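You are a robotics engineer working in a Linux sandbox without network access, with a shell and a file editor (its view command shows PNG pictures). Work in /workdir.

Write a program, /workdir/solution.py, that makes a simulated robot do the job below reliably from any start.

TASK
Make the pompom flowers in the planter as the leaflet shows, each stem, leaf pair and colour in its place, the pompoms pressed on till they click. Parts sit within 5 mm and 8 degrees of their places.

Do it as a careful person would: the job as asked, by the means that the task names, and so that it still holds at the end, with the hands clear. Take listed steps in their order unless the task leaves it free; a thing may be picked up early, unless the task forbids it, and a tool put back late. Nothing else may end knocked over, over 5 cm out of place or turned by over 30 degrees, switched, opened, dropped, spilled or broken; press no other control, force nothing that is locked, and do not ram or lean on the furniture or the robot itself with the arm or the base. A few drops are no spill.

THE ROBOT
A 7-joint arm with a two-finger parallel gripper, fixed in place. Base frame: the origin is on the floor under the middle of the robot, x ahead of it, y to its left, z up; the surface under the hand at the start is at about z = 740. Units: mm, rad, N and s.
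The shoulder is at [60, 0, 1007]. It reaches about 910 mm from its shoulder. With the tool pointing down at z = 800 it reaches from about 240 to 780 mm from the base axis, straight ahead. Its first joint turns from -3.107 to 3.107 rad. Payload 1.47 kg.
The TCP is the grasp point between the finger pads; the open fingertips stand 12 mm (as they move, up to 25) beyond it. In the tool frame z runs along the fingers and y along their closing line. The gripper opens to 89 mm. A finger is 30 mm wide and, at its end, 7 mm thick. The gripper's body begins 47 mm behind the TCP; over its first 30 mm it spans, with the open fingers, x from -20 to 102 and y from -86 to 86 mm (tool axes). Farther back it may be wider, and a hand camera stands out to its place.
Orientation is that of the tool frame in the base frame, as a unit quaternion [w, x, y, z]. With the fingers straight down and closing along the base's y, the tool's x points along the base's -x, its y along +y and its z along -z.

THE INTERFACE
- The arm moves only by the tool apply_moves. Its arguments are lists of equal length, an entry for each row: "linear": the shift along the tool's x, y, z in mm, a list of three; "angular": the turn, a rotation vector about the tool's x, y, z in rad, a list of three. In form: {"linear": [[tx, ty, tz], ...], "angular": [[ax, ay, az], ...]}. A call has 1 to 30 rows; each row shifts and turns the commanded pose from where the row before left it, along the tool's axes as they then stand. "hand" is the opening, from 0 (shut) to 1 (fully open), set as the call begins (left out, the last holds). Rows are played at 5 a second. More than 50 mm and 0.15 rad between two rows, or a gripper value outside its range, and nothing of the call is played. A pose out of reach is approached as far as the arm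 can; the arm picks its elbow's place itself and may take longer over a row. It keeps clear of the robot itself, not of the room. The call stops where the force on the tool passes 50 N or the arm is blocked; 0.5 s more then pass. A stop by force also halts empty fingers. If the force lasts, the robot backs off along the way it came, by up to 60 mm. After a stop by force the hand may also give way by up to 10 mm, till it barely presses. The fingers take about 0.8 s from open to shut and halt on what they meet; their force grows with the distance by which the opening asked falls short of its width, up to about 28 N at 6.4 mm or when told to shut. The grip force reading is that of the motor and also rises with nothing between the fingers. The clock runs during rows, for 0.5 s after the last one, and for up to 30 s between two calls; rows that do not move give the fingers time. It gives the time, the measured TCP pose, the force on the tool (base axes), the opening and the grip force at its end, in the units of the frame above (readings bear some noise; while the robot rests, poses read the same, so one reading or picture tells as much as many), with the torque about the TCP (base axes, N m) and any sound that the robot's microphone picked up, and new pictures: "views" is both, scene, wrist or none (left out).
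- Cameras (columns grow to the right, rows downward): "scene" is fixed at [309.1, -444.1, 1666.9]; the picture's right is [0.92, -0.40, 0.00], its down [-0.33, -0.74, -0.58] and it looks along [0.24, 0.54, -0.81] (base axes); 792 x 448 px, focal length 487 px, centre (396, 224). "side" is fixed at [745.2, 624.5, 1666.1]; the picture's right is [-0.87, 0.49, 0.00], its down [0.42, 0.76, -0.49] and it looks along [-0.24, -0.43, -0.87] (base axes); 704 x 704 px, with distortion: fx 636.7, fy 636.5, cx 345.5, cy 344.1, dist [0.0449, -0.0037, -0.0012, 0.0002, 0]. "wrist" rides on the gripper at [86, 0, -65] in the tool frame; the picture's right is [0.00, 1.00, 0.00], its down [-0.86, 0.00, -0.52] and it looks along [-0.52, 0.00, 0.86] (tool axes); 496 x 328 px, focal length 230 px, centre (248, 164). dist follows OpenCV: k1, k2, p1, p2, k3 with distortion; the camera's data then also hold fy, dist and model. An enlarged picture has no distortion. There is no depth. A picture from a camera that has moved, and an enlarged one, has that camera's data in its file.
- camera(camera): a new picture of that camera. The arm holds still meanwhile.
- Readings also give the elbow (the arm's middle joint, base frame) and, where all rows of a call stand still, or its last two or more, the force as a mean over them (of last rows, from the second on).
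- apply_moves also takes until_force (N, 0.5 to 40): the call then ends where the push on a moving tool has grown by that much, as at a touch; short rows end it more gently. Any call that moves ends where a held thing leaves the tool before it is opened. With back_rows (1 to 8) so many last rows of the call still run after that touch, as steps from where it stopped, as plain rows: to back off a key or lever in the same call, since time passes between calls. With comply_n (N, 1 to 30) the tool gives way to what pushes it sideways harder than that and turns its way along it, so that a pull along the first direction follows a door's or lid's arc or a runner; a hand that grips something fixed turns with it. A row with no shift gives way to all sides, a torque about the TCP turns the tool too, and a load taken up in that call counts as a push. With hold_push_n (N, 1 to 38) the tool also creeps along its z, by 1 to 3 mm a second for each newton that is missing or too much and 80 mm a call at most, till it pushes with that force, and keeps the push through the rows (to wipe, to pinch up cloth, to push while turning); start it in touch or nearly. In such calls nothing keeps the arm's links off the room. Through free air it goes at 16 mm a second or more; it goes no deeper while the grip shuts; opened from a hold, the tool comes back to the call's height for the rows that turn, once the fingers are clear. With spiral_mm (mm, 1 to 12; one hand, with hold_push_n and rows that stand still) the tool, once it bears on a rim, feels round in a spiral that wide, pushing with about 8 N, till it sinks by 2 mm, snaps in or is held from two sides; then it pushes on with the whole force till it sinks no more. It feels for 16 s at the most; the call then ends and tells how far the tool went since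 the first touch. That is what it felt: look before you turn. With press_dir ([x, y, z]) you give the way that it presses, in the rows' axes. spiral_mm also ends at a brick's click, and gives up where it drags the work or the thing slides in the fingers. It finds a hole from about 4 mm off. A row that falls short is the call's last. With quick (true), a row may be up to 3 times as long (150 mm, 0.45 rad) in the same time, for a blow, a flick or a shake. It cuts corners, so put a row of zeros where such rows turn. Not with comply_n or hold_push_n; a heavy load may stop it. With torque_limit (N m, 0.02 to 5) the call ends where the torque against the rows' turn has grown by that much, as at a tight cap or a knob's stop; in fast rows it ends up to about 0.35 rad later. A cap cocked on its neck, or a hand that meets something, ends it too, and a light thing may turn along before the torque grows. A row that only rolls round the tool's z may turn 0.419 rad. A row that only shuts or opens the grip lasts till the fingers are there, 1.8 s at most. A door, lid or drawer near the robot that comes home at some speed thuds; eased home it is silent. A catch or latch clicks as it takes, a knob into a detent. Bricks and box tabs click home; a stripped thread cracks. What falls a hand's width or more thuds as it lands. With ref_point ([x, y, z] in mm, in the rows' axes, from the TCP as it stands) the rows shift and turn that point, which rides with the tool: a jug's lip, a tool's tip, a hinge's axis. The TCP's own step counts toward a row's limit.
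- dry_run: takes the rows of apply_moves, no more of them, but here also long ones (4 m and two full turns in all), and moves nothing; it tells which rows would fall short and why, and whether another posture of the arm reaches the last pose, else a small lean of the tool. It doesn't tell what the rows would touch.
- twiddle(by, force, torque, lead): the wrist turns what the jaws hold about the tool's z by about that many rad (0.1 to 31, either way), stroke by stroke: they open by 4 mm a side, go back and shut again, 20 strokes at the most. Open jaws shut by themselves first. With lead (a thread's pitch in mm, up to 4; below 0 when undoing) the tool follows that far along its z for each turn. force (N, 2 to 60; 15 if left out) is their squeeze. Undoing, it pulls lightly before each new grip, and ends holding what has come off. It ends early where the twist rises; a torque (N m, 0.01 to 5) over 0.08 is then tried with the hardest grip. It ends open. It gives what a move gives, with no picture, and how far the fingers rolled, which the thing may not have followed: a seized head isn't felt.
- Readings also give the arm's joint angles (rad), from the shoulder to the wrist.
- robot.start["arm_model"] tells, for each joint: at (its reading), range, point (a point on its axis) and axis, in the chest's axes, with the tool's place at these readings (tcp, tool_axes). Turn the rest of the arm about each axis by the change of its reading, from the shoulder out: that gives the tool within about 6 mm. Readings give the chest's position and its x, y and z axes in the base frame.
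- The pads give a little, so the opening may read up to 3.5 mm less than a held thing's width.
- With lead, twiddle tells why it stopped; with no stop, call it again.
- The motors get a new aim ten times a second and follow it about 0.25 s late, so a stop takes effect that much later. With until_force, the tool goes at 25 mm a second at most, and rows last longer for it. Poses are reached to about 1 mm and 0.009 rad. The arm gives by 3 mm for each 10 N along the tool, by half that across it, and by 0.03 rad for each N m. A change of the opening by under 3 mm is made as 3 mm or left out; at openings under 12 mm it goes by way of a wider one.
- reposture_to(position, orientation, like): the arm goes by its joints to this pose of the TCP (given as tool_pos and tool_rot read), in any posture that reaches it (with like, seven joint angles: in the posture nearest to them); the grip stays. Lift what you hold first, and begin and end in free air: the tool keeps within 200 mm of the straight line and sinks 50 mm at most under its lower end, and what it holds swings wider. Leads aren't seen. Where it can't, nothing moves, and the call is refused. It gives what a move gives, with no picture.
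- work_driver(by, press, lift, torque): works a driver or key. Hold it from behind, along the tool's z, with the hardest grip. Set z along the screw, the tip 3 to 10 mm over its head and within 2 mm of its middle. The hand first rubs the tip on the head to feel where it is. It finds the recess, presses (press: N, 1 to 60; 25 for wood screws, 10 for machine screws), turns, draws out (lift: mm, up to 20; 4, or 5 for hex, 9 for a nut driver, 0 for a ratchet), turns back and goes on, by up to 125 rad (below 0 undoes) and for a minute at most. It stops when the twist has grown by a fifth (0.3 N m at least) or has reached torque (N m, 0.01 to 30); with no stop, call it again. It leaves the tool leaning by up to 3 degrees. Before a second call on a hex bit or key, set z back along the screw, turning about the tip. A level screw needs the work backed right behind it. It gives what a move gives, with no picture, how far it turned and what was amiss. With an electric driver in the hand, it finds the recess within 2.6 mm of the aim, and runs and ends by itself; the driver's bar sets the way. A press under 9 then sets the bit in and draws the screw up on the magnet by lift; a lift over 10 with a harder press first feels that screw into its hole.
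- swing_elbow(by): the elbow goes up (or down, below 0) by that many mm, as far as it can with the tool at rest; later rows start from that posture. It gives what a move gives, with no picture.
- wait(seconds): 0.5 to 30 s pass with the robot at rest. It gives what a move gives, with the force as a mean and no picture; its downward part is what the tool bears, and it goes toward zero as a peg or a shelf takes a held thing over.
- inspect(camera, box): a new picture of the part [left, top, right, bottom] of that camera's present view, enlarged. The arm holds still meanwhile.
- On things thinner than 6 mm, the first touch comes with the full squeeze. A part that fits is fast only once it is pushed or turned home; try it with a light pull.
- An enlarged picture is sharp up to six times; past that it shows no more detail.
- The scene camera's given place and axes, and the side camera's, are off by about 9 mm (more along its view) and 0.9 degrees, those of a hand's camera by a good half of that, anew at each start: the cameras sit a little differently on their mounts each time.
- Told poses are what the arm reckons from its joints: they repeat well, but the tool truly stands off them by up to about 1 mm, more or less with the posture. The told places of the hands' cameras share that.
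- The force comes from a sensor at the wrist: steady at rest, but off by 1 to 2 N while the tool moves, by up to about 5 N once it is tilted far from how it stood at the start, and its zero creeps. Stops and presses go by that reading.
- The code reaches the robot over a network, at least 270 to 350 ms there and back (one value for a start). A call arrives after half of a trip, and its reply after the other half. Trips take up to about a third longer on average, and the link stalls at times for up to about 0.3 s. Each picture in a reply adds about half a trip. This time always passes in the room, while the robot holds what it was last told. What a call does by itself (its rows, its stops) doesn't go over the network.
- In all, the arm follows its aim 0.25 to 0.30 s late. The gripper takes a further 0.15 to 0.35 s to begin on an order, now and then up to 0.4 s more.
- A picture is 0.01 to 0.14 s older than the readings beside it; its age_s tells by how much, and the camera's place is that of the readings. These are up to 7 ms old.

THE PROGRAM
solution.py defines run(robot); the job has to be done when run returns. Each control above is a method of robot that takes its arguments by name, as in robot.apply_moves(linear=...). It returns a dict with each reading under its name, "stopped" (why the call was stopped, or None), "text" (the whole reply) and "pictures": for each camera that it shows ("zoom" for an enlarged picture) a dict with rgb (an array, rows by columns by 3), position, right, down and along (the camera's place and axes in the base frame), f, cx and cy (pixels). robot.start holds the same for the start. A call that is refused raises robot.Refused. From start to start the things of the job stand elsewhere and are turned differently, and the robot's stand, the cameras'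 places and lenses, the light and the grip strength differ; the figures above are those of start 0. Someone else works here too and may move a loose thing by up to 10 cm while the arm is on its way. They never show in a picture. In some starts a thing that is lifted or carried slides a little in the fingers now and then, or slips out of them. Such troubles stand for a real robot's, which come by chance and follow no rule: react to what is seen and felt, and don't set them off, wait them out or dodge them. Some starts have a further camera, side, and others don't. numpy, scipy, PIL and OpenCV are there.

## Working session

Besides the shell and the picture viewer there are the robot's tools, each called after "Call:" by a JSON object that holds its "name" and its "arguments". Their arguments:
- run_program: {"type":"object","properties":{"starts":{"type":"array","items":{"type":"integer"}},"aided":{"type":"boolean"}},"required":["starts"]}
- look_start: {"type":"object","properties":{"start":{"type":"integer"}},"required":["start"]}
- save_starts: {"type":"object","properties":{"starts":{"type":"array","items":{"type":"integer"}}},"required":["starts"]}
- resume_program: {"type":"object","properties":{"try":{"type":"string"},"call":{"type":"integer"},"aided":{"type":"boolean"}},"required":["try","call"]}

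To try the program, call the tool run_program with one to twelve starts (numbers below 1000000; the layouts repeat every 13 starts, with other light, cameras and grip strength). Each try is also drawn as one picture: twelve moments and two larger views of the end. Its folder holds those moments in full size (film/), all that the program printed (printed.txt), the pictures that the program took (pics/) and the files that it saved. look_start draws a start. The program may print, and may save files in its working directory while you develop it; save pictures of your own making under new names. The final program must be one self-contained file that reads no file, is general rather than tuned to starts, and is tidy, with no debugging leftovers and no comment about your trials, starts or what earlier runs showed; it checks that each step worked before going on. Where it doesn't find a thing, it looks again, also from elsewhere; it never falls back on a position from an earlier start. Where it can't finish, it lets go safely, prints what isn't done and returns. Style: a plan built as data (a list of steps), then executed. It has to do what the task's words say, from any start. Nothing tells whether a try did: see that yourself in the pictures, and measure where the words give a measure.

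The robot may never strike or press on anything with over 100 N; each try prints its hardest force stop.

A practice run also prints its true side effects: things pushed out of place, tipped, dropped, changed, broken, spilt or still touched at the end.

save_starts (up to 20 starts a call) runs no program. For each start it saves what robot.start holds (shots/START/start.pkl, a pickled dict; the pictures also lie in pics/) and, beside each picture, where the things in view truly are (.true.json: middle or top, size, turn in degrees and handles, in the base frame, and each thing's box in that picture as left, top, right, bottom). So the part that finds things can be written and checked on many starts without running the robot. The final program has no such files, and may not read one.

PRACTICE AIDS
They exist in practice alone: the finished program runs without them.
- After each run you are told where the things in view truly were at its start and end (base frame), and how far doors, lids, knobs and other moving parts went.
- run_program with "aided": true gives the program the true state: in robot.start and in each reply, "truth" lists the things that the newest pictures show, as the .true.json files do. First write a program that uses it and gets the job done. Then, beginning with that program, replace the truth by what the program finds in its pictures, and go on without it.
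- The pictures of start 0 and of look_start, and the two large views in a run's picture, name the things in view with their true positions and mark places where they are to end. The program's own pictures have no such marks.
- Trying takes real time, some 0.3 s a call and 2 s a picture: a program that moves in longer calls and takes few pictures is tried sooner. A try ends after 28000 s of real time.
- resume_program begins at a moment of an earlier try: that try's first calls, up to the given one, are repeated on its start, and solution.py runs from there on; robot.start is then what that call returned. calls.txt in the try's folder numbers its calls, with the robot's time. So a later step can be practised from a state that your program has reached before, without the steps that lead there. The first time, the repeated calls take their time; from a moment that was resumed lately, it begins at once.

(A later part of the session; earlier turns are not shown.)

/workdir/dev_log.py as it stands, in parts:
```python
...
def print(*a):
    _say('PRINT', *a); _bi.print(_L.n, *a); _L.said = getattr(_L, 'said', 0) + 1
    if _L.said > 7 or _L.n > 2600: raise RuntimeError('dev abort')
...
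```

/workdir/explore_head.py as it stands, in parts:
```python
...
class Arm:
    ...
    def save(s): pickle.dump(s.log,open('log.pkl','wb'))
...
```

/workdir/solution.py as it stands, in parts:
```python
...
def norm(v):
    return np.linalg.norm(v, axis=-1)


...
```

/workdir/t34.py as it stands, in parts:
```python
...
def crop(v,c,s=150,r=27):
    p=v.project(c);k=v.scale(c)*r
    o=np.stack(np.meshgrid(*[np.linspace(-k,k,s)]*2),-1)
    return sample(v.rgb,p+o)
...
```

Call:
{"name": "run_program", "arguments": {"starts": [412,413,414,415,416,417,418,419,420,421,422,423], "aided": false}}

```text
start 412: the program ran to its end; ended at 2837 s after 1165 calls; force stops 0; side effects: none; picture: runs/039_start412/film.png
truly, at the start (base frame, mm): wooden planter middle [536.0, -3.0, 765.0], turned 152.0 degrees; medium stem middle [554.0, 206.0, 807.0], turned -87.0 degrees; leaf pair middle [557.0, 127.0, 749.0], turned -172.0 degrees; long stem middle [722.0, 216.0, 823.0], turned -87.0 degrees; leaf pair middle [640.0, 387.0, 752.0], turned -69.0 degrees; short stem middle [666.0, 213.0, 790.0], turned -87.0 degrees; long stem middle [498.0, 203.0, 823.0], turned -87.0 degrees; leaf pair middle [532.0, 369.0, 756.0], turned 95.0 degrees; medium stem middle [610.0, 210.0, 807.0], turned -87.0 degrees; leaf pair middle [732.0, 346.0, 756.0], turned -153.0 degrees; pompom head middle [517.0, -338.0, 766.0], turned -41.0 degrees; pompom head middle [574.0, -169.0, 761.0], turned 172.0 degrees; pompom head middle [632.0, -402.0, 766.0], turned -24.0 degrees; pompom head middle [791.0, -343.0, 760.0], turned -18.0 degrees; pompom head middle [501.0, -437.0, 766.0], turned 135.0 degrees; stem board middle [606.0, 270.0, 754.0], turned -87.0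 degrees
truly, at the end (base frame, mm): wooden planter middle [536.0, -3.0, 765.0], turned 152.0 degrees; medium stem middle [427.0, 55.0, 827.0], turned -116.0 degrees; leaf pair middle [646.0, -61.0, 834.0], turned -172.0 degrees; long stem middle [591.0, -32.0, 843.0], turned -98.0 degrees; leaf pair middle [591.0, -32.0, 847.0], turned 116.0 degrees; short stem middle [536.0, -3.0, 810.0], turned -102.0 degrees; long stem middle [482.0, 26.0, 843.0], turned -97.0 degrees; leaf pair middle [427.0, 55.0, 834.0], turned 7.0 degrees; medium stem middle [646.0, -61.0, 827.0], turned -116.0 degrees; leaf pair middle [481.0, 26.0, 847.0], turned 117.0 degrees; pompom head middle [427.0, 55.0, 895.0], turned -77.0 degrees; pompom head middle [482.0, 26.0, 928.0], turned 41.0 degrees; pompom head middle [536.0, -3.0, 862.0], turned 9.0 degrees; pompom head middle [591.0, -32.0, 928.0], turned 82.0 degrees; pompom head middle [646.0, -61.0, 895.0], turned 126.0 degrees
leaf pair at hole 1: the leaf pair isn't where it was
leaf pair at hole 2: stopped on the way: stopped in row 6: the held thing left the tool; the commanded pose is now the measured one
red pompom at hole 4: the red pompom has rolled in the fingers
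All five flowers are built.

start 413: the program ran to its end; ended at 2673 s after 1053 calls; force stops 0; side effects: none; picture: runs/039_start413/film.png
truly, at the start (base frame, mm): wooden planter middle [567.0, 20.0, 765.0], turned -145.0 degrees; medium stem middle [564.0, 222.0, 807.0], turned -82.0 degrees; leaf pair middle [635.0, 294.0, 756.0], turned 17.0 degrees; long stem middle [730.0, 246.0, 823.0], turned -82.0 degrees; leaf pair middle [622.0, 360.0, 756.0], turned -148.0 degrees; short stem middle [675.0, 238.0, 790.0], turned -82.0 degrees; long stem middle [508.0, 213.0, 823.0], turned -82.0 degrees; leaf pair middle [556.0, 279.0, 756.0], turned 143.0 degrees; medium stem middle [619.0, 230.0, 807.0], turned -82.0 degrees; leaf pair middle [746.0, 327.0, 756.0], turned -27.0 degrees; pompom head middle [687.0, -279.0, 766.0], turned 37.0 degrees; pompom head middle [541.0, -275.0, 766.0], turned 103.0 degrees; pompom head middle [462.0, -355.0, 766.0], turned 30.0 degrees; pompom head middle [560.0, -89.0, 761.0], turned -16.0 degrees; pompom head middle [589.0, -367.0, 766.0], turned -165.0 degrees; pompom board middle [604.0, -296.0, 750.0], turned -93.0 degrees
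truly, at the end (base frame, mm): wooden planter middle [567.0, 20.0, 765.0], turned -145.0 degrees; medium stem middle [669.0, 91.0, 827.0], turned -98.0 degrees; leaf pair middle [464.0, -50.0, 834.0], turned 68.0 degrees; long stem middle [516.0, -15.0, 843.0], turned -103.0 degrees; leaf pair middle [618.0, 55.0, 847.0], turned 179.0 degrees; short stem middle [567.0, 20.0, 810.0], turned -110.0 degrees; long stem middle [618.0, 55.0, 843.0], turned -103.0 degrees; leaf pair middle [669.0, 91.0, 834.0], turned -110.0 degrees; medium stem middle [465.0, -50.0, 827.0], turned -102.0 degrees; leaf pair middle [516.0, -15.0, 847.0], turned 180.0 degrees; pompom head middle [669.0, 91.0, 895.0], turned 102.0 degrees; pompom head middle [618.0, 55.0, 928.0], turned -145.0 degrees; pompom head middle [567.0, 20.0, 862.0], turned 74.0 degrees; pompom head middle [516.0, -15.0, 928.0], turned -132.0 degrees; pompom head middle [465.0, -50.0, 895.0], turned -110.0 degrees
orange pompom at hole 5: the orange pompom doesn't go on
All five flowers are built.

start 414: the program ran to its end; ended at 2410 s after 959 calls; force stops 0; side effects: none; picture: runs/039_start414/film.png
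truly, at the start (base frame, mm): wooden planter middle [564.0, 19.0, 765.0], turned -174.0 degrees; medium stem middle [550.0, 307.0, 807.0], turned -90.0 degrees; leaf pair middle [563.0, 237.0, 749.0], turned -178.0 degrees; long stem middle [718.0, 307.0, 823.0], turned -90.0 degrees; leaf pair middle [764.0, 402.0, 750.0], turned 71.0 degrees; short stem middle [662.0, 307.0, 790.0], turned -90.0 degrees; long stem middle [494.0, 306.0, 823.0], turned -90.0 degrees; leaf pair middle [565.0, 492.0, 749.0], turned -154.0 degrees; medium stem middle [606.0, 307.0, 807.0], turned -90.0 degrees; leaf pair middle [474.0, 422.0, 756.0], turned 101.0 degrees; pompom head middle [405.0, -368.0, 760.0], turned -157.0 degrees; pompom head middle [694.0, -214.0, 766.0], turned -94.0 degrees; pompom head middle [518.0, -144.0, 766.0], turned 170.0 degrees; pompom head middle [619.0, -226.0, 766.0], turned 27.0 degrees; pompom head middle [699.0, -132.0, 766.0], turned 175.0 degrees; stem board middle [606.0, 367.0, 754.0], turned -90.0 degrees
truly, at the end (base frame, mm): wooden planter middle [564.0, 19.0, 765.0], turned -174.0 degrees; medium stem middle [688.0, 33.0, 827.0], turned -126.0 degrees; leaf pair middle [687.0, 33.0, 834.0], turned -138.0 degrees; long stem middle [503.0, 12.0, 843.0], turned -105.0 degrees; leaf pair middle [441.0, 5.0, 834.0], turned 41.0 degrees; short stem middle [564.0, 19.0, 810.0], turned -105.0 degrees; long stem middle [626.0, 26.0, 843.0], turned -129.0 degrees; leaf pair middle [626.0, 26.0, 847.0], turned 153.0 degrees; medium stem middle [441.0, 5.0, 827.0], turned -127.0 degrees; leaf pair middle [503.0, 12.0, 847.0], turned -27.0 degrees; pompom head middle [688.0, 33.0, 895.0], turned 21.0 degrees; pompom head middle [626.0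, 26.0, 928.0], turned -52.0 degrees; pompom head middle [564.0, 19.0, 862.0], turned 177.0 degrees; pompom head middle [503.0, 12.0, 928.0], turned 74.0 degrees; pompom head middle [441.0, 5.0, 895.0], turned 137.0 degrees
All five flowers are built.

start 415: the program ran to its end; ended at 2419 s after 952 calls; force stops 0; side effects: none; picture: runs/039_start415/film.png
truly, at the start (base frame, mm): wooden planter middle [582.0, 31.0, 765.0], turned 154.0 degrees; medium stem middle [549.0, 202.0, 807.0], turned -89.0 degrees; leaf pair middle [519.0, 272.0, 756.0], turned -107.0 degrees; long stem middle [717.0, 204.0, 823.0], turned -89.0 degrees; leaf pair middle [671.0, 333.0, 756.0], turned 103.0 degrees; short stem middle [661.0, 204.0, 790.0], turned -89.0 degrees; long stem middle [493.0, 202.0, 823.0], turned -89.0 degrees; leaf pair middle [678.0, 273.0, 756.0], turned 174.0 degrees; medium stem middle [605.0, 203.0, 807.0], turned -89.0 degrees; leaf pair middle [493.0, 366.0, 756.0], turned -172.0 degrees; pompom head middle [626.0, -433.0, 766.0], turned 12.0 degrees; pompom head middle [492.0, -246.0, 766.0], turned 153.0 degrees; pompom head middle [686.0, -319.0, 766.0], turned -83.0 degrees; pompom head middle [749.0, -319.0, 766.0], turned -89.0 degrees; pompom head middle [561.0, -546.0, 761.0], turned -156.0 degrees
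truly, at the end (base frame, mm): wooden planter middle [582.0, 31.0, 765.0], turned 154.0 degrees; medium stem middle [470.0, 84.0, 827.0], turned -92.0 degrees; leaf pair middle [638.0, 4.0, 847.0], turned 118.0 degrees; long stem middle [638.0, 4.0, 843.0], turned -97.0 degrees; leaf pair middle [526.0, 57.0, 847.0], turned -62.0 degrees; short stem middle [582.0, 30.0, 810.0], turned -100.0 degrees; long stem middle [526.0, 57.0, 843.0], turned -95.0 degrees; leaf pair middle [693.0, -23.0, 834.0], turned -172.0 degrees; medium stem middle [693.0, -23.0, 827.0], turned -116.0 degrees; leaf pair middle [470.0, 84.0, 834.0], turned -170.0 degrees; pompom head middle [470.0, 84.0, 895.0], turned -18.0 degrees; pompom head middle [526.0, 57.0, 928.0], turned -172.0 degrees; pompom head middle [582.0, 30.0, 862.0], turned -35.0 degrees; pompom head middle [638.0, 4.0, 928.0], turned -47.0 degrees; pompom head middle [693.0, -23.0, 895.0], turned -5.0 degrees
All five flowers are built.

start 416: the program ran to its end; ended at 2322 s after 881 calls; force stops 0; side effects: none; picture: runs/039_start416/film.png
truly, at the start (base frame, mm): wooden planter middle [526.0, 86.0, 765.0], turned 122.0 degrees; medium stem middle [562.0, 318.0, 807.0], turned -94.0 degrees; leaf pair middle [743.0, 449.0, 756.0], turned 7.0 degrees; long stem middle [729.0, 307.0, 823.0], turned -94.0 degrees; leaf pair middle [692.0, 345.0, 756.0], turned -2.0 degrees; short stem middle [673.0, 311.0, 790.0], turned -94.0 degrees; long stem middle [506.0, 322.0, 823.0], turned -94.0 degrees; leaf pair middle [665.0, 451.0, 756.0], turned -125.0 degrees; medium stem middle [618.0, 314.0, 807.0], turned -94.0 degrees; leaf pair middle [532.0, 476.0, 756.0], turned 65.0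 degrees; pompom head middle [628.0, -302.0, 766.0], turned -179.0 degrees; pompom head middle [493.0, -206.0, 766.0], turned -6.0 degrees; pompom head middle [570.0, -257.0, 766.0], turned 18.0 degrees; pompom head middle [663.0, -204.0, 766.0], turned 95.0 degrees; pompom head middle [707.0, -302.0, 766.0], turned -151.0 degrees; pompom board middle [575.0, -263.0, 750.0], turned -60.0 degrees
truly, at the end (base frame, mm): wooden planter middle [526.0, 86.0, 765.0], turned 122.0 degrees; medium stem middle [459.0, 191.0, 827.0], turned -100.0 degrees; leaf pair middle [559.0, 34.0, 847.0], turned -92.0 degrees; long stem middle [559.0, 34.0, 843.0], turned -125.0 degrees; leaf pair middle [459.0, 191.0, 834.0], turned -21.0 degrees; short stem middle [526.0, 86.0, 810.0], turned -99.0 degrees; long stem middle [493.0, 139.0, 843.0], turned -105.0 degrees; leaf pair middle [493.0, 139.0, 847.0], turned -93.0 degrees; medium stem middle [592.0, -18.0, 827.0], turned -117.0 degrees; leaf pair middle [593.0, -19.0, 834.0], turned -22.0 degrees; pompom head middle [459.0, 191.0, 895.0], turned -113.0 degrees; pompom head middle [493.0, 139.0, 928.0], turned 44.0 degrees; pompom head middle [526.0, 86.0, 862.0], turned 40.0 degrees; pompom head middle [559.0, 34.0, 928.0], turned 109.0 degrees; pompom head middle [592.0, -18.0, 895.0], turned -60.0 degrees
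All five flowers are built.

start 417: the program ran to its end; ended at 3540 s after 1480 calls; force stops 0; side effects: none; picture: runs/039_start417/film.png
truly, at the start (base frame, mm): wooden planter middle [573.0, -73.0, 765.0], turned 21.0 degrees; medium stem middle [566.0, 232.0, 807.0], turned -90.0 degrees; leaf pair middle [649.0, 302.0, 755.0], turned 166.0 degrees; long stem middle [734.0, 231.0, 823.0], turned -90.0 degrees; leaf pair middle [648.0, 160.0, 749.0], turned -176.0 degrees; short stem middle [678.0, 231.0, 790.0], turned -90.0 degrees; long stem middle [510.0, 232.0, 823.0], turned -90.0 degrees; leaf pair middle [584.0, 379.0, 756.0], turned 94.0 degrees; medium stem middle [622.0, 231.0, 807.0], turned -90.0 degrees; leaf pair middle [506.0, 300.0, 756.0], turned 28.0 degrees; pompom head middle [571.0, -395.0, 766.0], turned -156.0 degrees; pompom head middle [706.0, -429.0, 766.0], turned 89.0 degrees; pompom head middle [673.0, -248.0, 766.0], turned -77.0 degrees; pompom head middle [615.0, -305.0, 766.0], turned -39.0 degrees; pompom head middle [467.0, -421.0, 766.0], turned -141.0 degrees
truly, at the end (base frame, mm): wooden planter middle [573.0, -73.0, 765.0], turned 21.0 degrees; medium stem middle [688.0, -28.0, 827.0], turned -113.0 degrees; leaf pair middle [515.0, -96.0, 847.0], turned 165.0 degrees; long stem middle [515.0, -96.0, 843.0], turned -4.0 degrees; leaf pair middle [457.0, -118.0, 834.0], turned -123.0 degrees; short stem middle [573.0, -73.0, 810.0], turned -137.0 degrees; long stem middle [631.0, -50.0, 843.0], turned -137.0 degrees; leaf pair middle [631.0, -51.0, 847.0], turned -14.0 degrees; medium stem middle [457.0, -118.0, 827.0], turned -134.0 degrees; leaf pair middle [689.0, -28.0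, 834.0], turned -124.0 degrees; pompom head middle [688.0, -28.0, 895.0], turned -157.0 degrees; pompom head middle [631.0, -50.0, 928.0], turned 155.0 degrees; pompom head middle [573.0, -73.0, 862.0], turned 156.0 degrees; pompom head middle [515.0, -96.0, 928.0], turned -92.0 degrees; pompom head middle [457.0, -118.0, 895.0], turned -136.0 degrees
leaf pair at hole 4: stopped on the way: stopped in row 4: the held thing left the tool; the commanded pose is now the measured one
blue pompom at hole 3: the blue pompom isn't where it was
blue pompom at hole 3: the blue pompom doesn't go on
blue pompom at hole 3: the blue pompom doesn't go on
yellow pompom at hole 1: the yellow pompom has rolled in the fingers
All five flowers are built.

start 418: the program ran to its end; ended at 2150 s after 875 calls; force stops 0; side effects: none; picture: runs/039_start418/film.png
truly, at the start (base frame, mm): wooden planter middle [511.0, 6.0, 765.0], turned 128.0 degrees; medium stem middle [567.0, 252.0, 807.0], turned -90.0 degrees; leaf pair middle [555.0, 385.0, 756.0], turned -142.0 degrees; long stem middle [735.0, 252.0, 823.0], turned -90.0 degrees; leaf pair middle [739.0, 413.0, 756.0], turned 168.0 degrees; short stem middle [679.0, 252.0, 790.0], turned -90.0 degrees; long stem middle [511.0, 252.0, 823.0], turned -90.0 degrees; leaf pair middle [636.0, 351.0, 756.0], turned -126.0 degrees; medium stem middle [623.0, 252.0, 807.0], turned -90.0 degrees; leaf pair middle [466.0, 425.0, 750.0], turned 146.0 degrees; pompom head middle [623.0, -245.0, 766.0], turned 110.0 degrees; pompom head middle [657.0, -350.0, 767.0], turned 68.0 degrees; pompom head middle [723.0, -207.0, 766.0], turned 170.0 degrees; pompom head middle [531.0, -198.0, 766.0], turned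 -178.0 degrees; pompom head middle [521.0, -294.0, 766.0], turned -112.0 degrees; stem board middle [623.0, 312.0, 754.0], turned -90.0 degrees
truly, at the end (base frame, mm): wooden planter middle [511.0, 6.0, 765.0], turned 128.0 degrees; medium stem middle [436.0, 104.0, 827.0], turned -100.0 degrees; leaf pair middle [436.0, 104.0, 834.0], turned 159.0 degrees; long stem middle [549.0, -43.0, 843.0], turned -99.0 degrees; leaf pair middle [549.0, -44.0, 847.0], turned 93.0 degrees; short stem middle [511.0, 6.0, 810.0], turned -108.0 degrees; long stem middle [474.0, 55.0, 843.0], turned -120.0 degrees; leaf pair middle [474.0, 55.0, 847.0], turned 94.0 degrees; medium stem middle [587.0, -92.0, 827.0], turned -122.0 degrees; leaf pair middle [587.0, -93.0, 834.0], turned -19.0 degrees; pompom head middle [436.0, 104.0, 895.0], turned -153.0 degrees; pompom head middle [474.0, 55.0, 928.0], turned 38.0 degrees; pompom head middle [511.0, 6.0, 862.0], turned -147.0 degrees; pompom head middle [549.0, -43.0, 928.0], turned -101.0 degrees; pompom head middle [587.0, -92.0, 895.0], turned -134.0 degrees
leaf pair at hole 1: the fingers missed the leaf pair
All five flowers are built.

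start 419: the program ran to its end; ended at 2079 s after 807 calls; force stops 0; side effects: none; picture: runs/039_start419/film.png
truly, at the start (base frame, mm): wooden planter middle [568.0, 73.0, 765.0], turned -12.0 degrees; medium stem middle [550.0, 351.0, 807.0], turned -90.0 degrees; leaf pair middle [738.0, 425.0, 756.0], turned -155.0 degrees; long stem middle [718.0, 352.0, 823.0], turned -90.0 degrees; leaf pair middle [574.0, 509.0, 756.0], turned -101.0 degrees; short stem middle [662.0, 352.0, 790.0], turned -90.0 degrees; long stem middle [494.0, 351.0, 823.0], turned -90.0 degrees; leaf pair middle [601.0, 425.0, 756.0], turned 86.0 degrees; medium stem middle [606.0, 351.0, 807.0], turned -90.0 degrees; leaf pair middle [506.0, 496.0, 756.0], turned 91.0 degrees; pompom head middle [604.0, -79.0, 766.0], turned -136.0 degrees; pompom head middle [495.0, -158.0, 766.0], turned 93.0 degrees; pompom head middle [590.0, -208.0, 766.0], turned 106.0 degrees; pompom head middle [693.0, -106.0, 766.0], turned 180.0 degrees; pompom head middle [728.0, -229.0, 766.0], turned -101.0 degrees; pompom board middle [611.0, -169.0, 750.0], turned -92.0 degrees
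truly, at the end (base frame, mm): wooden planter middle [568.0, 73.0, 765.0], turned -12.0 degrees; medium stem middle [447.0, 99.0, 827.0], turned -111.0 degrees; leaf pair middle [507.0, 86.0, 847.0], turned 133.0 degrees; long stem middle [629.0, 60.0, 843.0], turned 121.0 degrees; leaf pair middle [629.0, 60.0, 847.0], turned 133.0 degrees; short stem middle [568.0, 73.0, 810.0], turned -113.0 degrees; long stem middle [507.0, 86.0, 843.0], turned -104.0 degrees; leaf pair middle [689.0, 47.0, 834.0], turned -159.0 degrees; medium stem middle [689.0, 47.0, 827.0], turned -103.0 degrees; leaf pair middle [447.0, 99.0, 834.0], turned 22.0 degrees; pompom head middle [447.0, 99.0, 895.0], turned -159.0 degrees; pompom head middle [507.0, 86.0, 928.0], turned 111.0 degrees; pompom head middle [568.0, 73.0, 862.0], turned 133.0 degrees; pompom head middle [629.0, 60.0, 928.0], turned 174.0 degrees; pompom head middle [689.0, 47.0, 895.0], turned -79.0 degrees
All five flowers are built.

start 420: the program ran to its end; ended at 2408 s after 922 calls; force stops 0; side effects: none; picture: runs/039_start420/film.png
truly, at the start (base frame, mm): wooden planter middle [493.0, -163.0, 765.0], turned -176.0 degrees; medium stem middle [570.0, 104.0, 807.0], turned -70.0 degrees; leaf pair middle [469.0, 264.0, 749.0], turned 26.0 degrees; long stem middle [728.0, 160.0, 823.0], turned -70.0 degrees; leaf pair middle [716.0, 263.0, 756.0], turned -84.0 degrees; short stem middle [675.0, 142.0, 790.0], turned -70.0 degrees; long stem middle [517.0, 86.0, 823.0], turned -70.0 degrees; leaf pair middle [572.0, 38.0, 749.0], turned -163.0 degrees; medium stem middle [623.0, 123.0, 807.0], turned -70.0 degrees; leaf pair middle [633.0, 269.0, 756.0], turned 121.0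 degrees; pompom head middle [611.0, -338.0, 766.0], turned -163.0 degrees; pompom head middle [502.0, -388.0, 766.0], turned -166.0 degrees; pompom head middle [604.0, -413.0, 766.0], turned 174.0 degrees; pompom head middle [491.0, -631.0, 761.0], turned 175.0 degrees; pompom head middle [692.0, -417.0, 766.0], turned 133.0 degrees; stem board middle [602.0, 179.0, 754.0], turned -70.0 degrees
truly, at the end (base frame, mm): wooden planter middle [493.0, -163.0, 765.0], turned -176.0 degrees; medium stem middle [617.0, -154.0, 827.0], turned -85.0 degrees; leaf pair middle [432.0, -168.0, 847.0], turned -31.0 degrees; long stem middle [432.0, -168.0, 843.0], turned -109.0 degrees; leaf pair middle [555.0, -159.0, 847.0], turned 147.0 degrees; short stem middle [493.0, -163.0, 810.0], turned -95.0 degrees; long stem middle [555.0, -159.0, 843.0], turned -89.0 degrees; leaf pair middle [370.0, -173.0, 834.0], turned 40.0 degrees; medium stem middle [370.0, -173.0, 827.0], turned -107.0 degrees; leaf pair middle [617.0, -154.0, 834.0], turned 38.0 degrees; pompom head middle [617.0, -154.0, 895.0], turned -149.0 degrees; pompom head middle [555.0, -159.0, 928.0], turned -172.0 degrees; pompom head middle [493.0, -163.0, 862.0], turned -142.0 degrees; pompom head middle [432.0, -168.0, 928.0], turned 171.0 degrees; pompom head middle [370.0, -173.0, 895.0], turned 132.0 degrees
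All five flowers are built.

start 421: the program ran to its end; ended at 2215 s after 877 calls; force stops 0; side effects: none; picture: runs/039_start421/film.png
truly, at the start (base frame, mm): wooden planter middle [538.0, -8.0, 765.0], turned -167.0 degrees; medium stem middle [572.0, 314.0, 807.0], turned -89.0 degrees; leaf pair middle [621.0, 489.0, 751.0], turned 105.0 degrees; long stem middle [740.0, 317.0, 823.0], turned -89.0 degrees; leaf pair middle [610.0, 401.0, 756.0], turned 45.0 degrees; short stem middle [684.0, 316.0, 790.0], turned -89.0 degrees; long stem middle [516.0, 312.0, 823.0], turned -89.0 degrees; leaf pair middle [589.0, 240.0, 749.0], turned 18.0 degrees; medium stem middle [628.0, 315.0, 807.0], turned -89.0 degrees; leaf pair middle [523.0, 453.0, 756.0], turned -92.0 degrees; pompom head middle [618.0, -307.0, 766.0], turned -147.0 degrees; pompom head middle [543.0, -194.0, 766.0], turned 8.0 degrees; pompom head middle [749.0, -167.0, 766.0], turned -95.0 degrees; pompom head middle [626.0, -205.0, 766.0], turned -127.0 degrees; pompom head middle [734.0, -268.0, 766.0], turned 37.0 degrees; pompom board middle [605.0, -224.0, 750.0], turned -90.0 degrees
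truly, at the end (base frame, mm): wooden planter middle [538.0, -8.0, 765.0], turned -167.0 degrees; medium stem middle [658.0, 20.0, 827.0], turned -122.0 degrees; leaf pair middle [477.0, -22.0, 847.0], turned 158.0 degrees; long stem middle [477.0, -22.0, 843.0], turned 11.0 degrees; leaf pair middle [658.0, 20.0, 834.0], turned -134.0 degrees; short stem middle [538.0, -8.0, 810.0], turned -111.0 degrees; long stem middle [598.0, 6.0, 843.0], turned -125.0 degrees; leaf pair middle [417.0, -37.0, 834.0], turned -133.0 degrees; medium stem middle [417.0, -37.0, 827.0], turned -121.0 degrees; leaf pair middle [598.0, 6.0, 847.0], turned 157.0 degrees; pompom head middle [658.0, 20.0, 895.0], turned -124.0 degrees; pompom head middle [598.0, 6.0, 928.0], turned 56.0 degrees; pompom head middle [538.0, -8.0, 862.0], turned -86.0 degrees; pompom head middle [477.0, -22.0, 928.0], turned -67.0 degrees; pompom head middle [417.0, -37.0, 895.0], turned 35.0 degrees
All five flowers are built.

start 422: the program ran to its end; ended at 2964 s after 1262 calls; force stops 0; side effects: none; picture: runs/039_start422/film.png
truly, at the start (base frame, mm): wooden planter middle [531.0, 50.0, 765.0], turned 54.0 degrees; medium stem middle [565.0, 291.0, 807.0], turned -86.0 degrees; leaf pair middle [580.0, 439.0, 756.0], turned 134.0 degrees; long stem middle [733.0, 304.0, 823.0], turned -86.0 degrees; leaf pair middle [492.0, 407.0, 756.0], turned 73.0 degrees; short stem middle [677.0, 299.0, 790.0], turned -86.0 degrees; long stem middle [509.0, 287.0, 823.0], turned -86.0 degrees; leaf pair middle [520.0, 322.0, 756.0], turned 7.0 degrees; medium stem middle [621.0, 295.0, 807.0], turned -86.0 degrees; leaf pair middle [735.0, 376.0, 756.0], turned 176.0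 degrees; pompom head middle [592.0, -224.0, 766.0], turned -16.0 degrees; pompom head middle [708.0, -94.0, 761.0], turned 177.0 degrees; pompom head middle [656.0, -292.0, 766.0], turned -169.0 degrees; pompom head middle [731.0, -218.0, 766.0], turned -21.0 degrees; pompom head middle [513.0, -390.0, 761.0], turned 172.0 degrees
truly, at the end (base frame, mm): wooden planter middle [531.0, 50.0, 765.0], turned 54.0 degrees; medium stem middle [604.0, 150.0, 827.0], turned -106.0 degrees; leaf pair middle [568.0, 100.0, 847.0], turned -160.0 degrees; long stem middle [494.0, 0.0, 843.0], turned -106.0 degrees; leaf pair middle [457.0, -50.0, 834.0], turned 87.0 degrees; short stem middle [531.0, 50.0, 810.0], turned -111.0 degrees; long stem middle [568.0, 100.0, 843.0], turned -104.0 degrees; leaf pair middle [604.0, 150.0, 834.0], turned -94.0 degrees; medium stem middle [457.0, -50.0, 827.0], turned -127.0 degrees; leaf pair middle [494.0, 0.0, 847.0], turned 19.0 degrees; pompom head middle [604.0, 150.0, 895.0], turned 28.0 degrees; pompom head middle [568.0, 100.0, 928.0], turned -66.0 degrees; pompom head middle [531.0, 50.0, 862.0], turned 175.0 degrees; pompom head middle [494.0, 0.0, 928.0], turned -33.0 degrees; pompom head middle [457.0, -50.0, 895.0], turned -171.0 degrees
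leaf pair at hole 2: the leaf pair doesn't come up: stopped in row 8: the held thing left the tool; the commanded pose is now the measured one
blue pompom at hole 3: stopped on the way: stopped in row 9: the held thing left the tool; the commanded pose is now the measured one
pink pompom at hole 2: the pink pompom has rolled in the fingers
All five flowers are built.

start 423: the program ran to its end; ended at 2447 s after 961 calls; force stops 0; side effects: none; picture: runs/039_start423/film.png
truly, at the start (base frame, mm): wooden planter middle [497.0, 33.0, 765.0], turned 173.0 degrees; medium stem middle [556.0, 306.0, 807.0], turned -80.0 degrees; leaf pair middle [543.0, 359.0, 756.0], turned -10.0 degrees; long stem middle [721.0, 337.0, 823.0], turned -80.0 degrees; leaf pair middle [612.0, 442.0, 756.0], turned -126.0 degrees; short stem middle [666.0, 327.0, 790.0], turned -80.0 degrees; long stem middle [501.0, 296.0, 823.0], turned -80.0 degrees; leaf pair middle [499.0, 451.0, 756.0], turned -89.0 degrees; medium stem middle [611.0, 317.0, 807.0], turned -80.0 degrees; leaf pair middle [673.0, 271.0, 750.0], turned 35.0 degrees; pompom head middle [749.0, -201.0, 766.0], turned 98.0 degrees; pompom head middle [488.0, -299.0, 766.0], turned 143.0 degrees; pompom head middle [778.0, -55.0, 761.0], turned 108.0 degrees; pompom head middle [609.0, -246.0, 766.0], turned 148.0 degrees; pompom head middle [627.0, -449.0, 761.0], turned 145.0 degrees
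truly, at the end (base frame, mm): wooden planter middle [497.0, 33.0, 765.0], turned 173.0 degrees; medium stem middle [374.0, 48.0, 827.0], turned -97.0 degrees; leaf pair middle [620.0, 17.0, 834.0], turned -154.0 degrees; long stem middle [559.0, 25.0, 843.0], turned -99.0 degrees; leaf pair middle [436.0, 41.0, 847.0], turned 139.0 degrees; short stem middle [497.0, 33.0, 810.0], turned -99.0 degrees; long stem middle [436.0, 40.0, 843.0], turned -98.0 degrees; leaf pair middle [559.0, 25.0, 847.0], turned 137.0 degrees; medium stem middle [620.0, 17.0, 827.0], turned -98.0 degrees; leaf pair middle [374.0, 48.0, 834.0], turned 27.0 degrees; pompom head middle [374.0, 48.0, 895.0], turned 76.0 degrees; pompom head middle [436.0, 40.0, 928.0], turned 175.0 degrees; pompom head middle [497.0, 33.0, 862.0], turned 59.0 degrees; pompom head middle [559.0, 25.0, 928.0], turned -153.0 degrees; pompom head middle [620.0, 17.0, 895.0], turned 114.0 degrees
All five flowers are built.
```

```bash
cd /workdir && cmp solution.py final_candidate_5.py && cmp solution.py runs/039_start423/solution.py && echo "solution.py is the tested file"; python3 - <<'E'
import numpy as np
from PIL import Image, ImageDraw
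D={412:(152,[-172,7,116,117]),413:(-145,[68,-110,179,180]),414:(-174,[-138,41,153,-27]),415:(154,[-172,-170,118,-62]),416:(122,[-21,-22,-92,-93]),417:(21,[-123,-124,165,-14]),418:(128,[159,-19,93,94]),419:(-12,[-159,22,133,133]),420:(-176,[40,38,-31,147]),421:(-167,[-134,-133,158,157]),422:(54,[87,-94,-160,19]),423:(173,[-154,27,139,137])}
P={412:[(536,-3),(427,55),(482,26),(591,-32),(646,-61)],413:[(567,20),(669,91),(618,55),(516,-15),(465,-50)],414:[(564,19),(688,33),(626,26),(503,12),(441,5)],415:[(582,31),(470,84),(526,57),(638,4),(693,-23)],416:[(526,86),(459,191),(493,139),(559,34),(592,-18)],417:[(573,-73),(688,-28),(631,-50),(515,-96),(457,-118)],418:[(511,6),(436,104),(474,55),(549,-43),(587,-92)],419:[(568,73),(447,99),(507,86),(629,60),(689,47)],420:[(493,-163),(617,-154),(555,-159),(432,-168),(370,-173)],421:[(538,-8),(658,20),(598,6),(477,-22),(417,-37)],422:[(531,50),(604,150),(568,100),(494,0),(457,-50)],423:[(497,33),(374,48),(436,40),(559,25),(620,17)]}
for s,(p,ys) in D.items():
    u=np.array([np.cos(np.radians(p)),np.sin(np.radians(p))]); c=np.array(P[s][0]); holes=c+62*np.outer([-2,-1,1,2],u)
    print(s,'leaf deg',[int((y-p-w+90)%180-90) for y,w in zip(ys,(35,35,-35,-35))],'max mm %.1f'%max(np.linalg.norm(holes-q,axis=1).min() for q in P[s][1:]))
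M=Image.new('RGB',(3*500,4*320))
for i,s in enumerate(D):
    im=Image.open(f'runs/039_start{s}/film.png').convert('RGB').crop((650,600,1270,1000)).resize((500,320))
    ImageDraw.Draw(im).text((5,5),str(s),fill=(255,255,255)); M.paste(im,((i%3)*500,(i//3)*320))
M.save('v/ends039.png')
E
```

```text
solution.py is the tested file
412 leaf deg [1, 0, -1, 0] max mm 0.8
413 leaf deg [-2, 0, -1, 0] max mm 1.2
414 leaf deg [1, 0, 2, 2] max mm 1.2
415 leaf deg [-1, 1, -1, -1] max mm 1.5
416 leaf deg [2, 1, 1, 0] max mm 1.3
417 leaf deg [1, 0, -1, 0] max mm 0.9
418 leaf deg [-4, -2, 0, 1] max mm 1.4
419 leaf deg [-2, -1, 0, 0] max mm 0.4
420 leaf deg [1, -1, 0, -2] max mm 1.5
421 leaf deg [-2, -1, 0, -1] max mm 1.1
422 leaf deg [-2, -3, 1, 0] max mm 1.2
423 leaf deg [-2, -1, 1, -1] max mm 0.9
```

View /workdir/v/ends039.png

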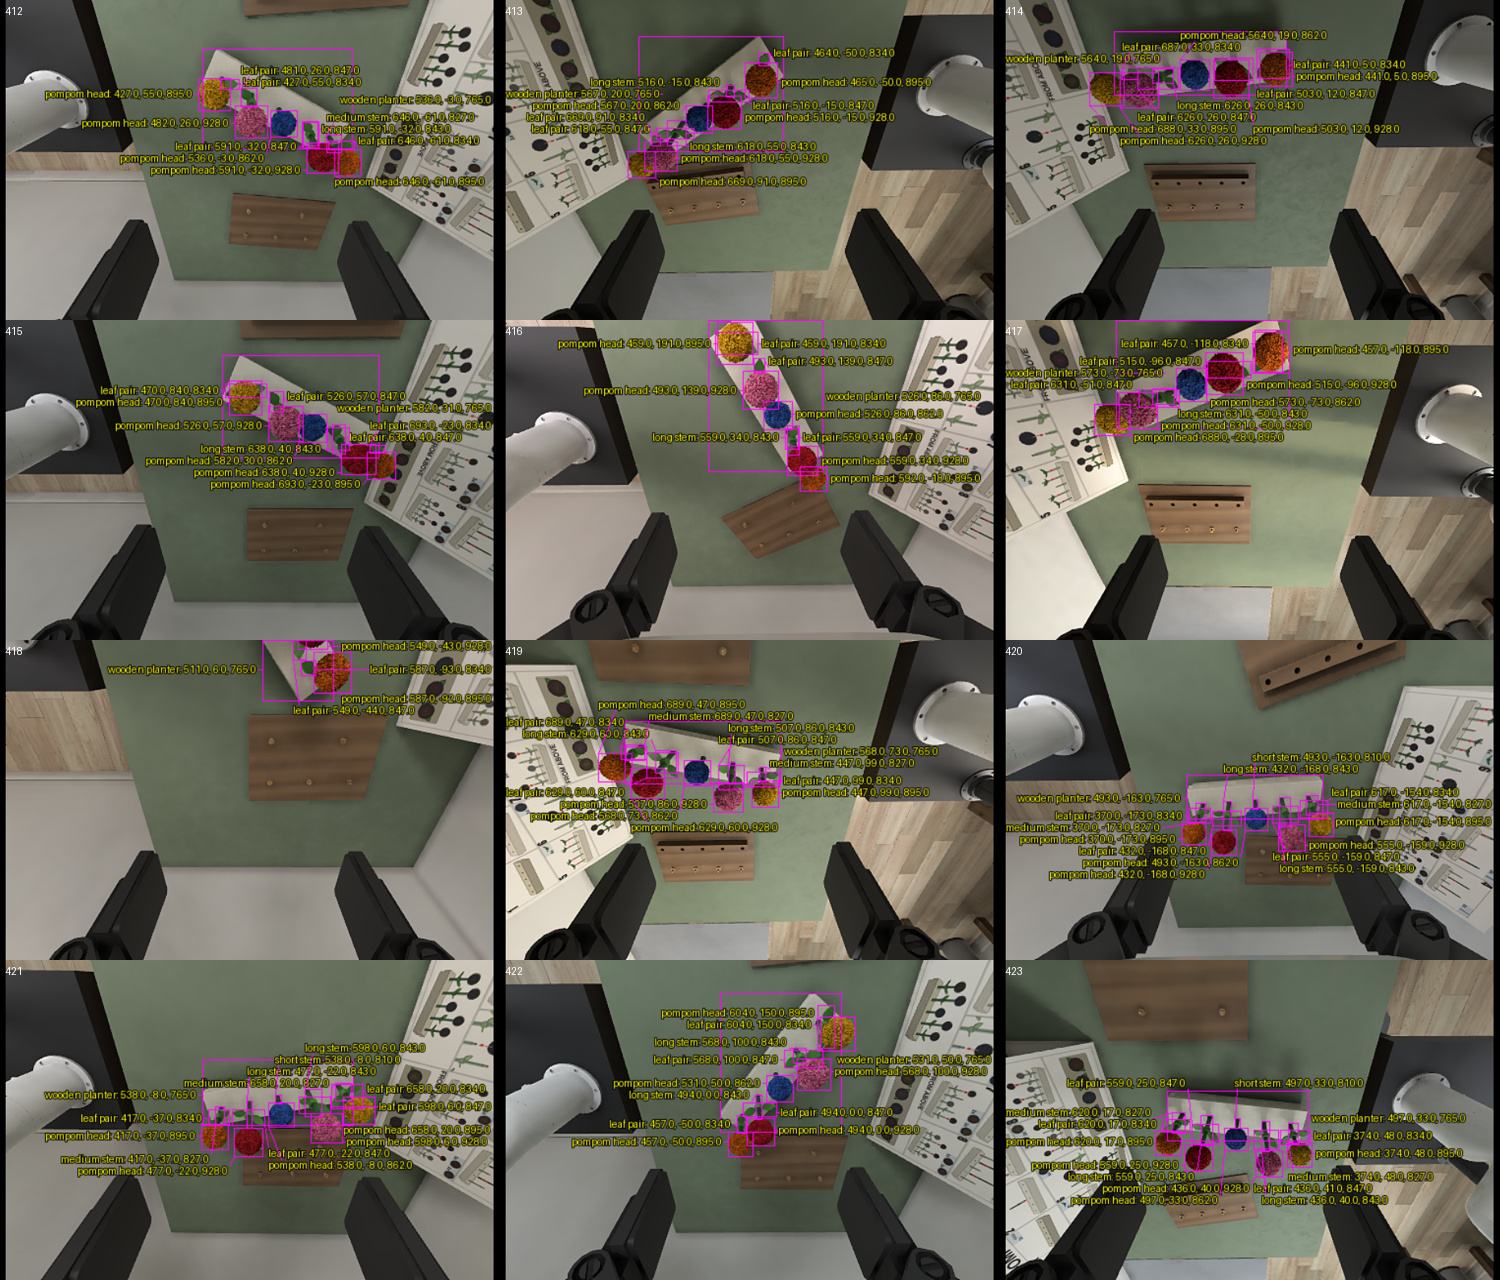

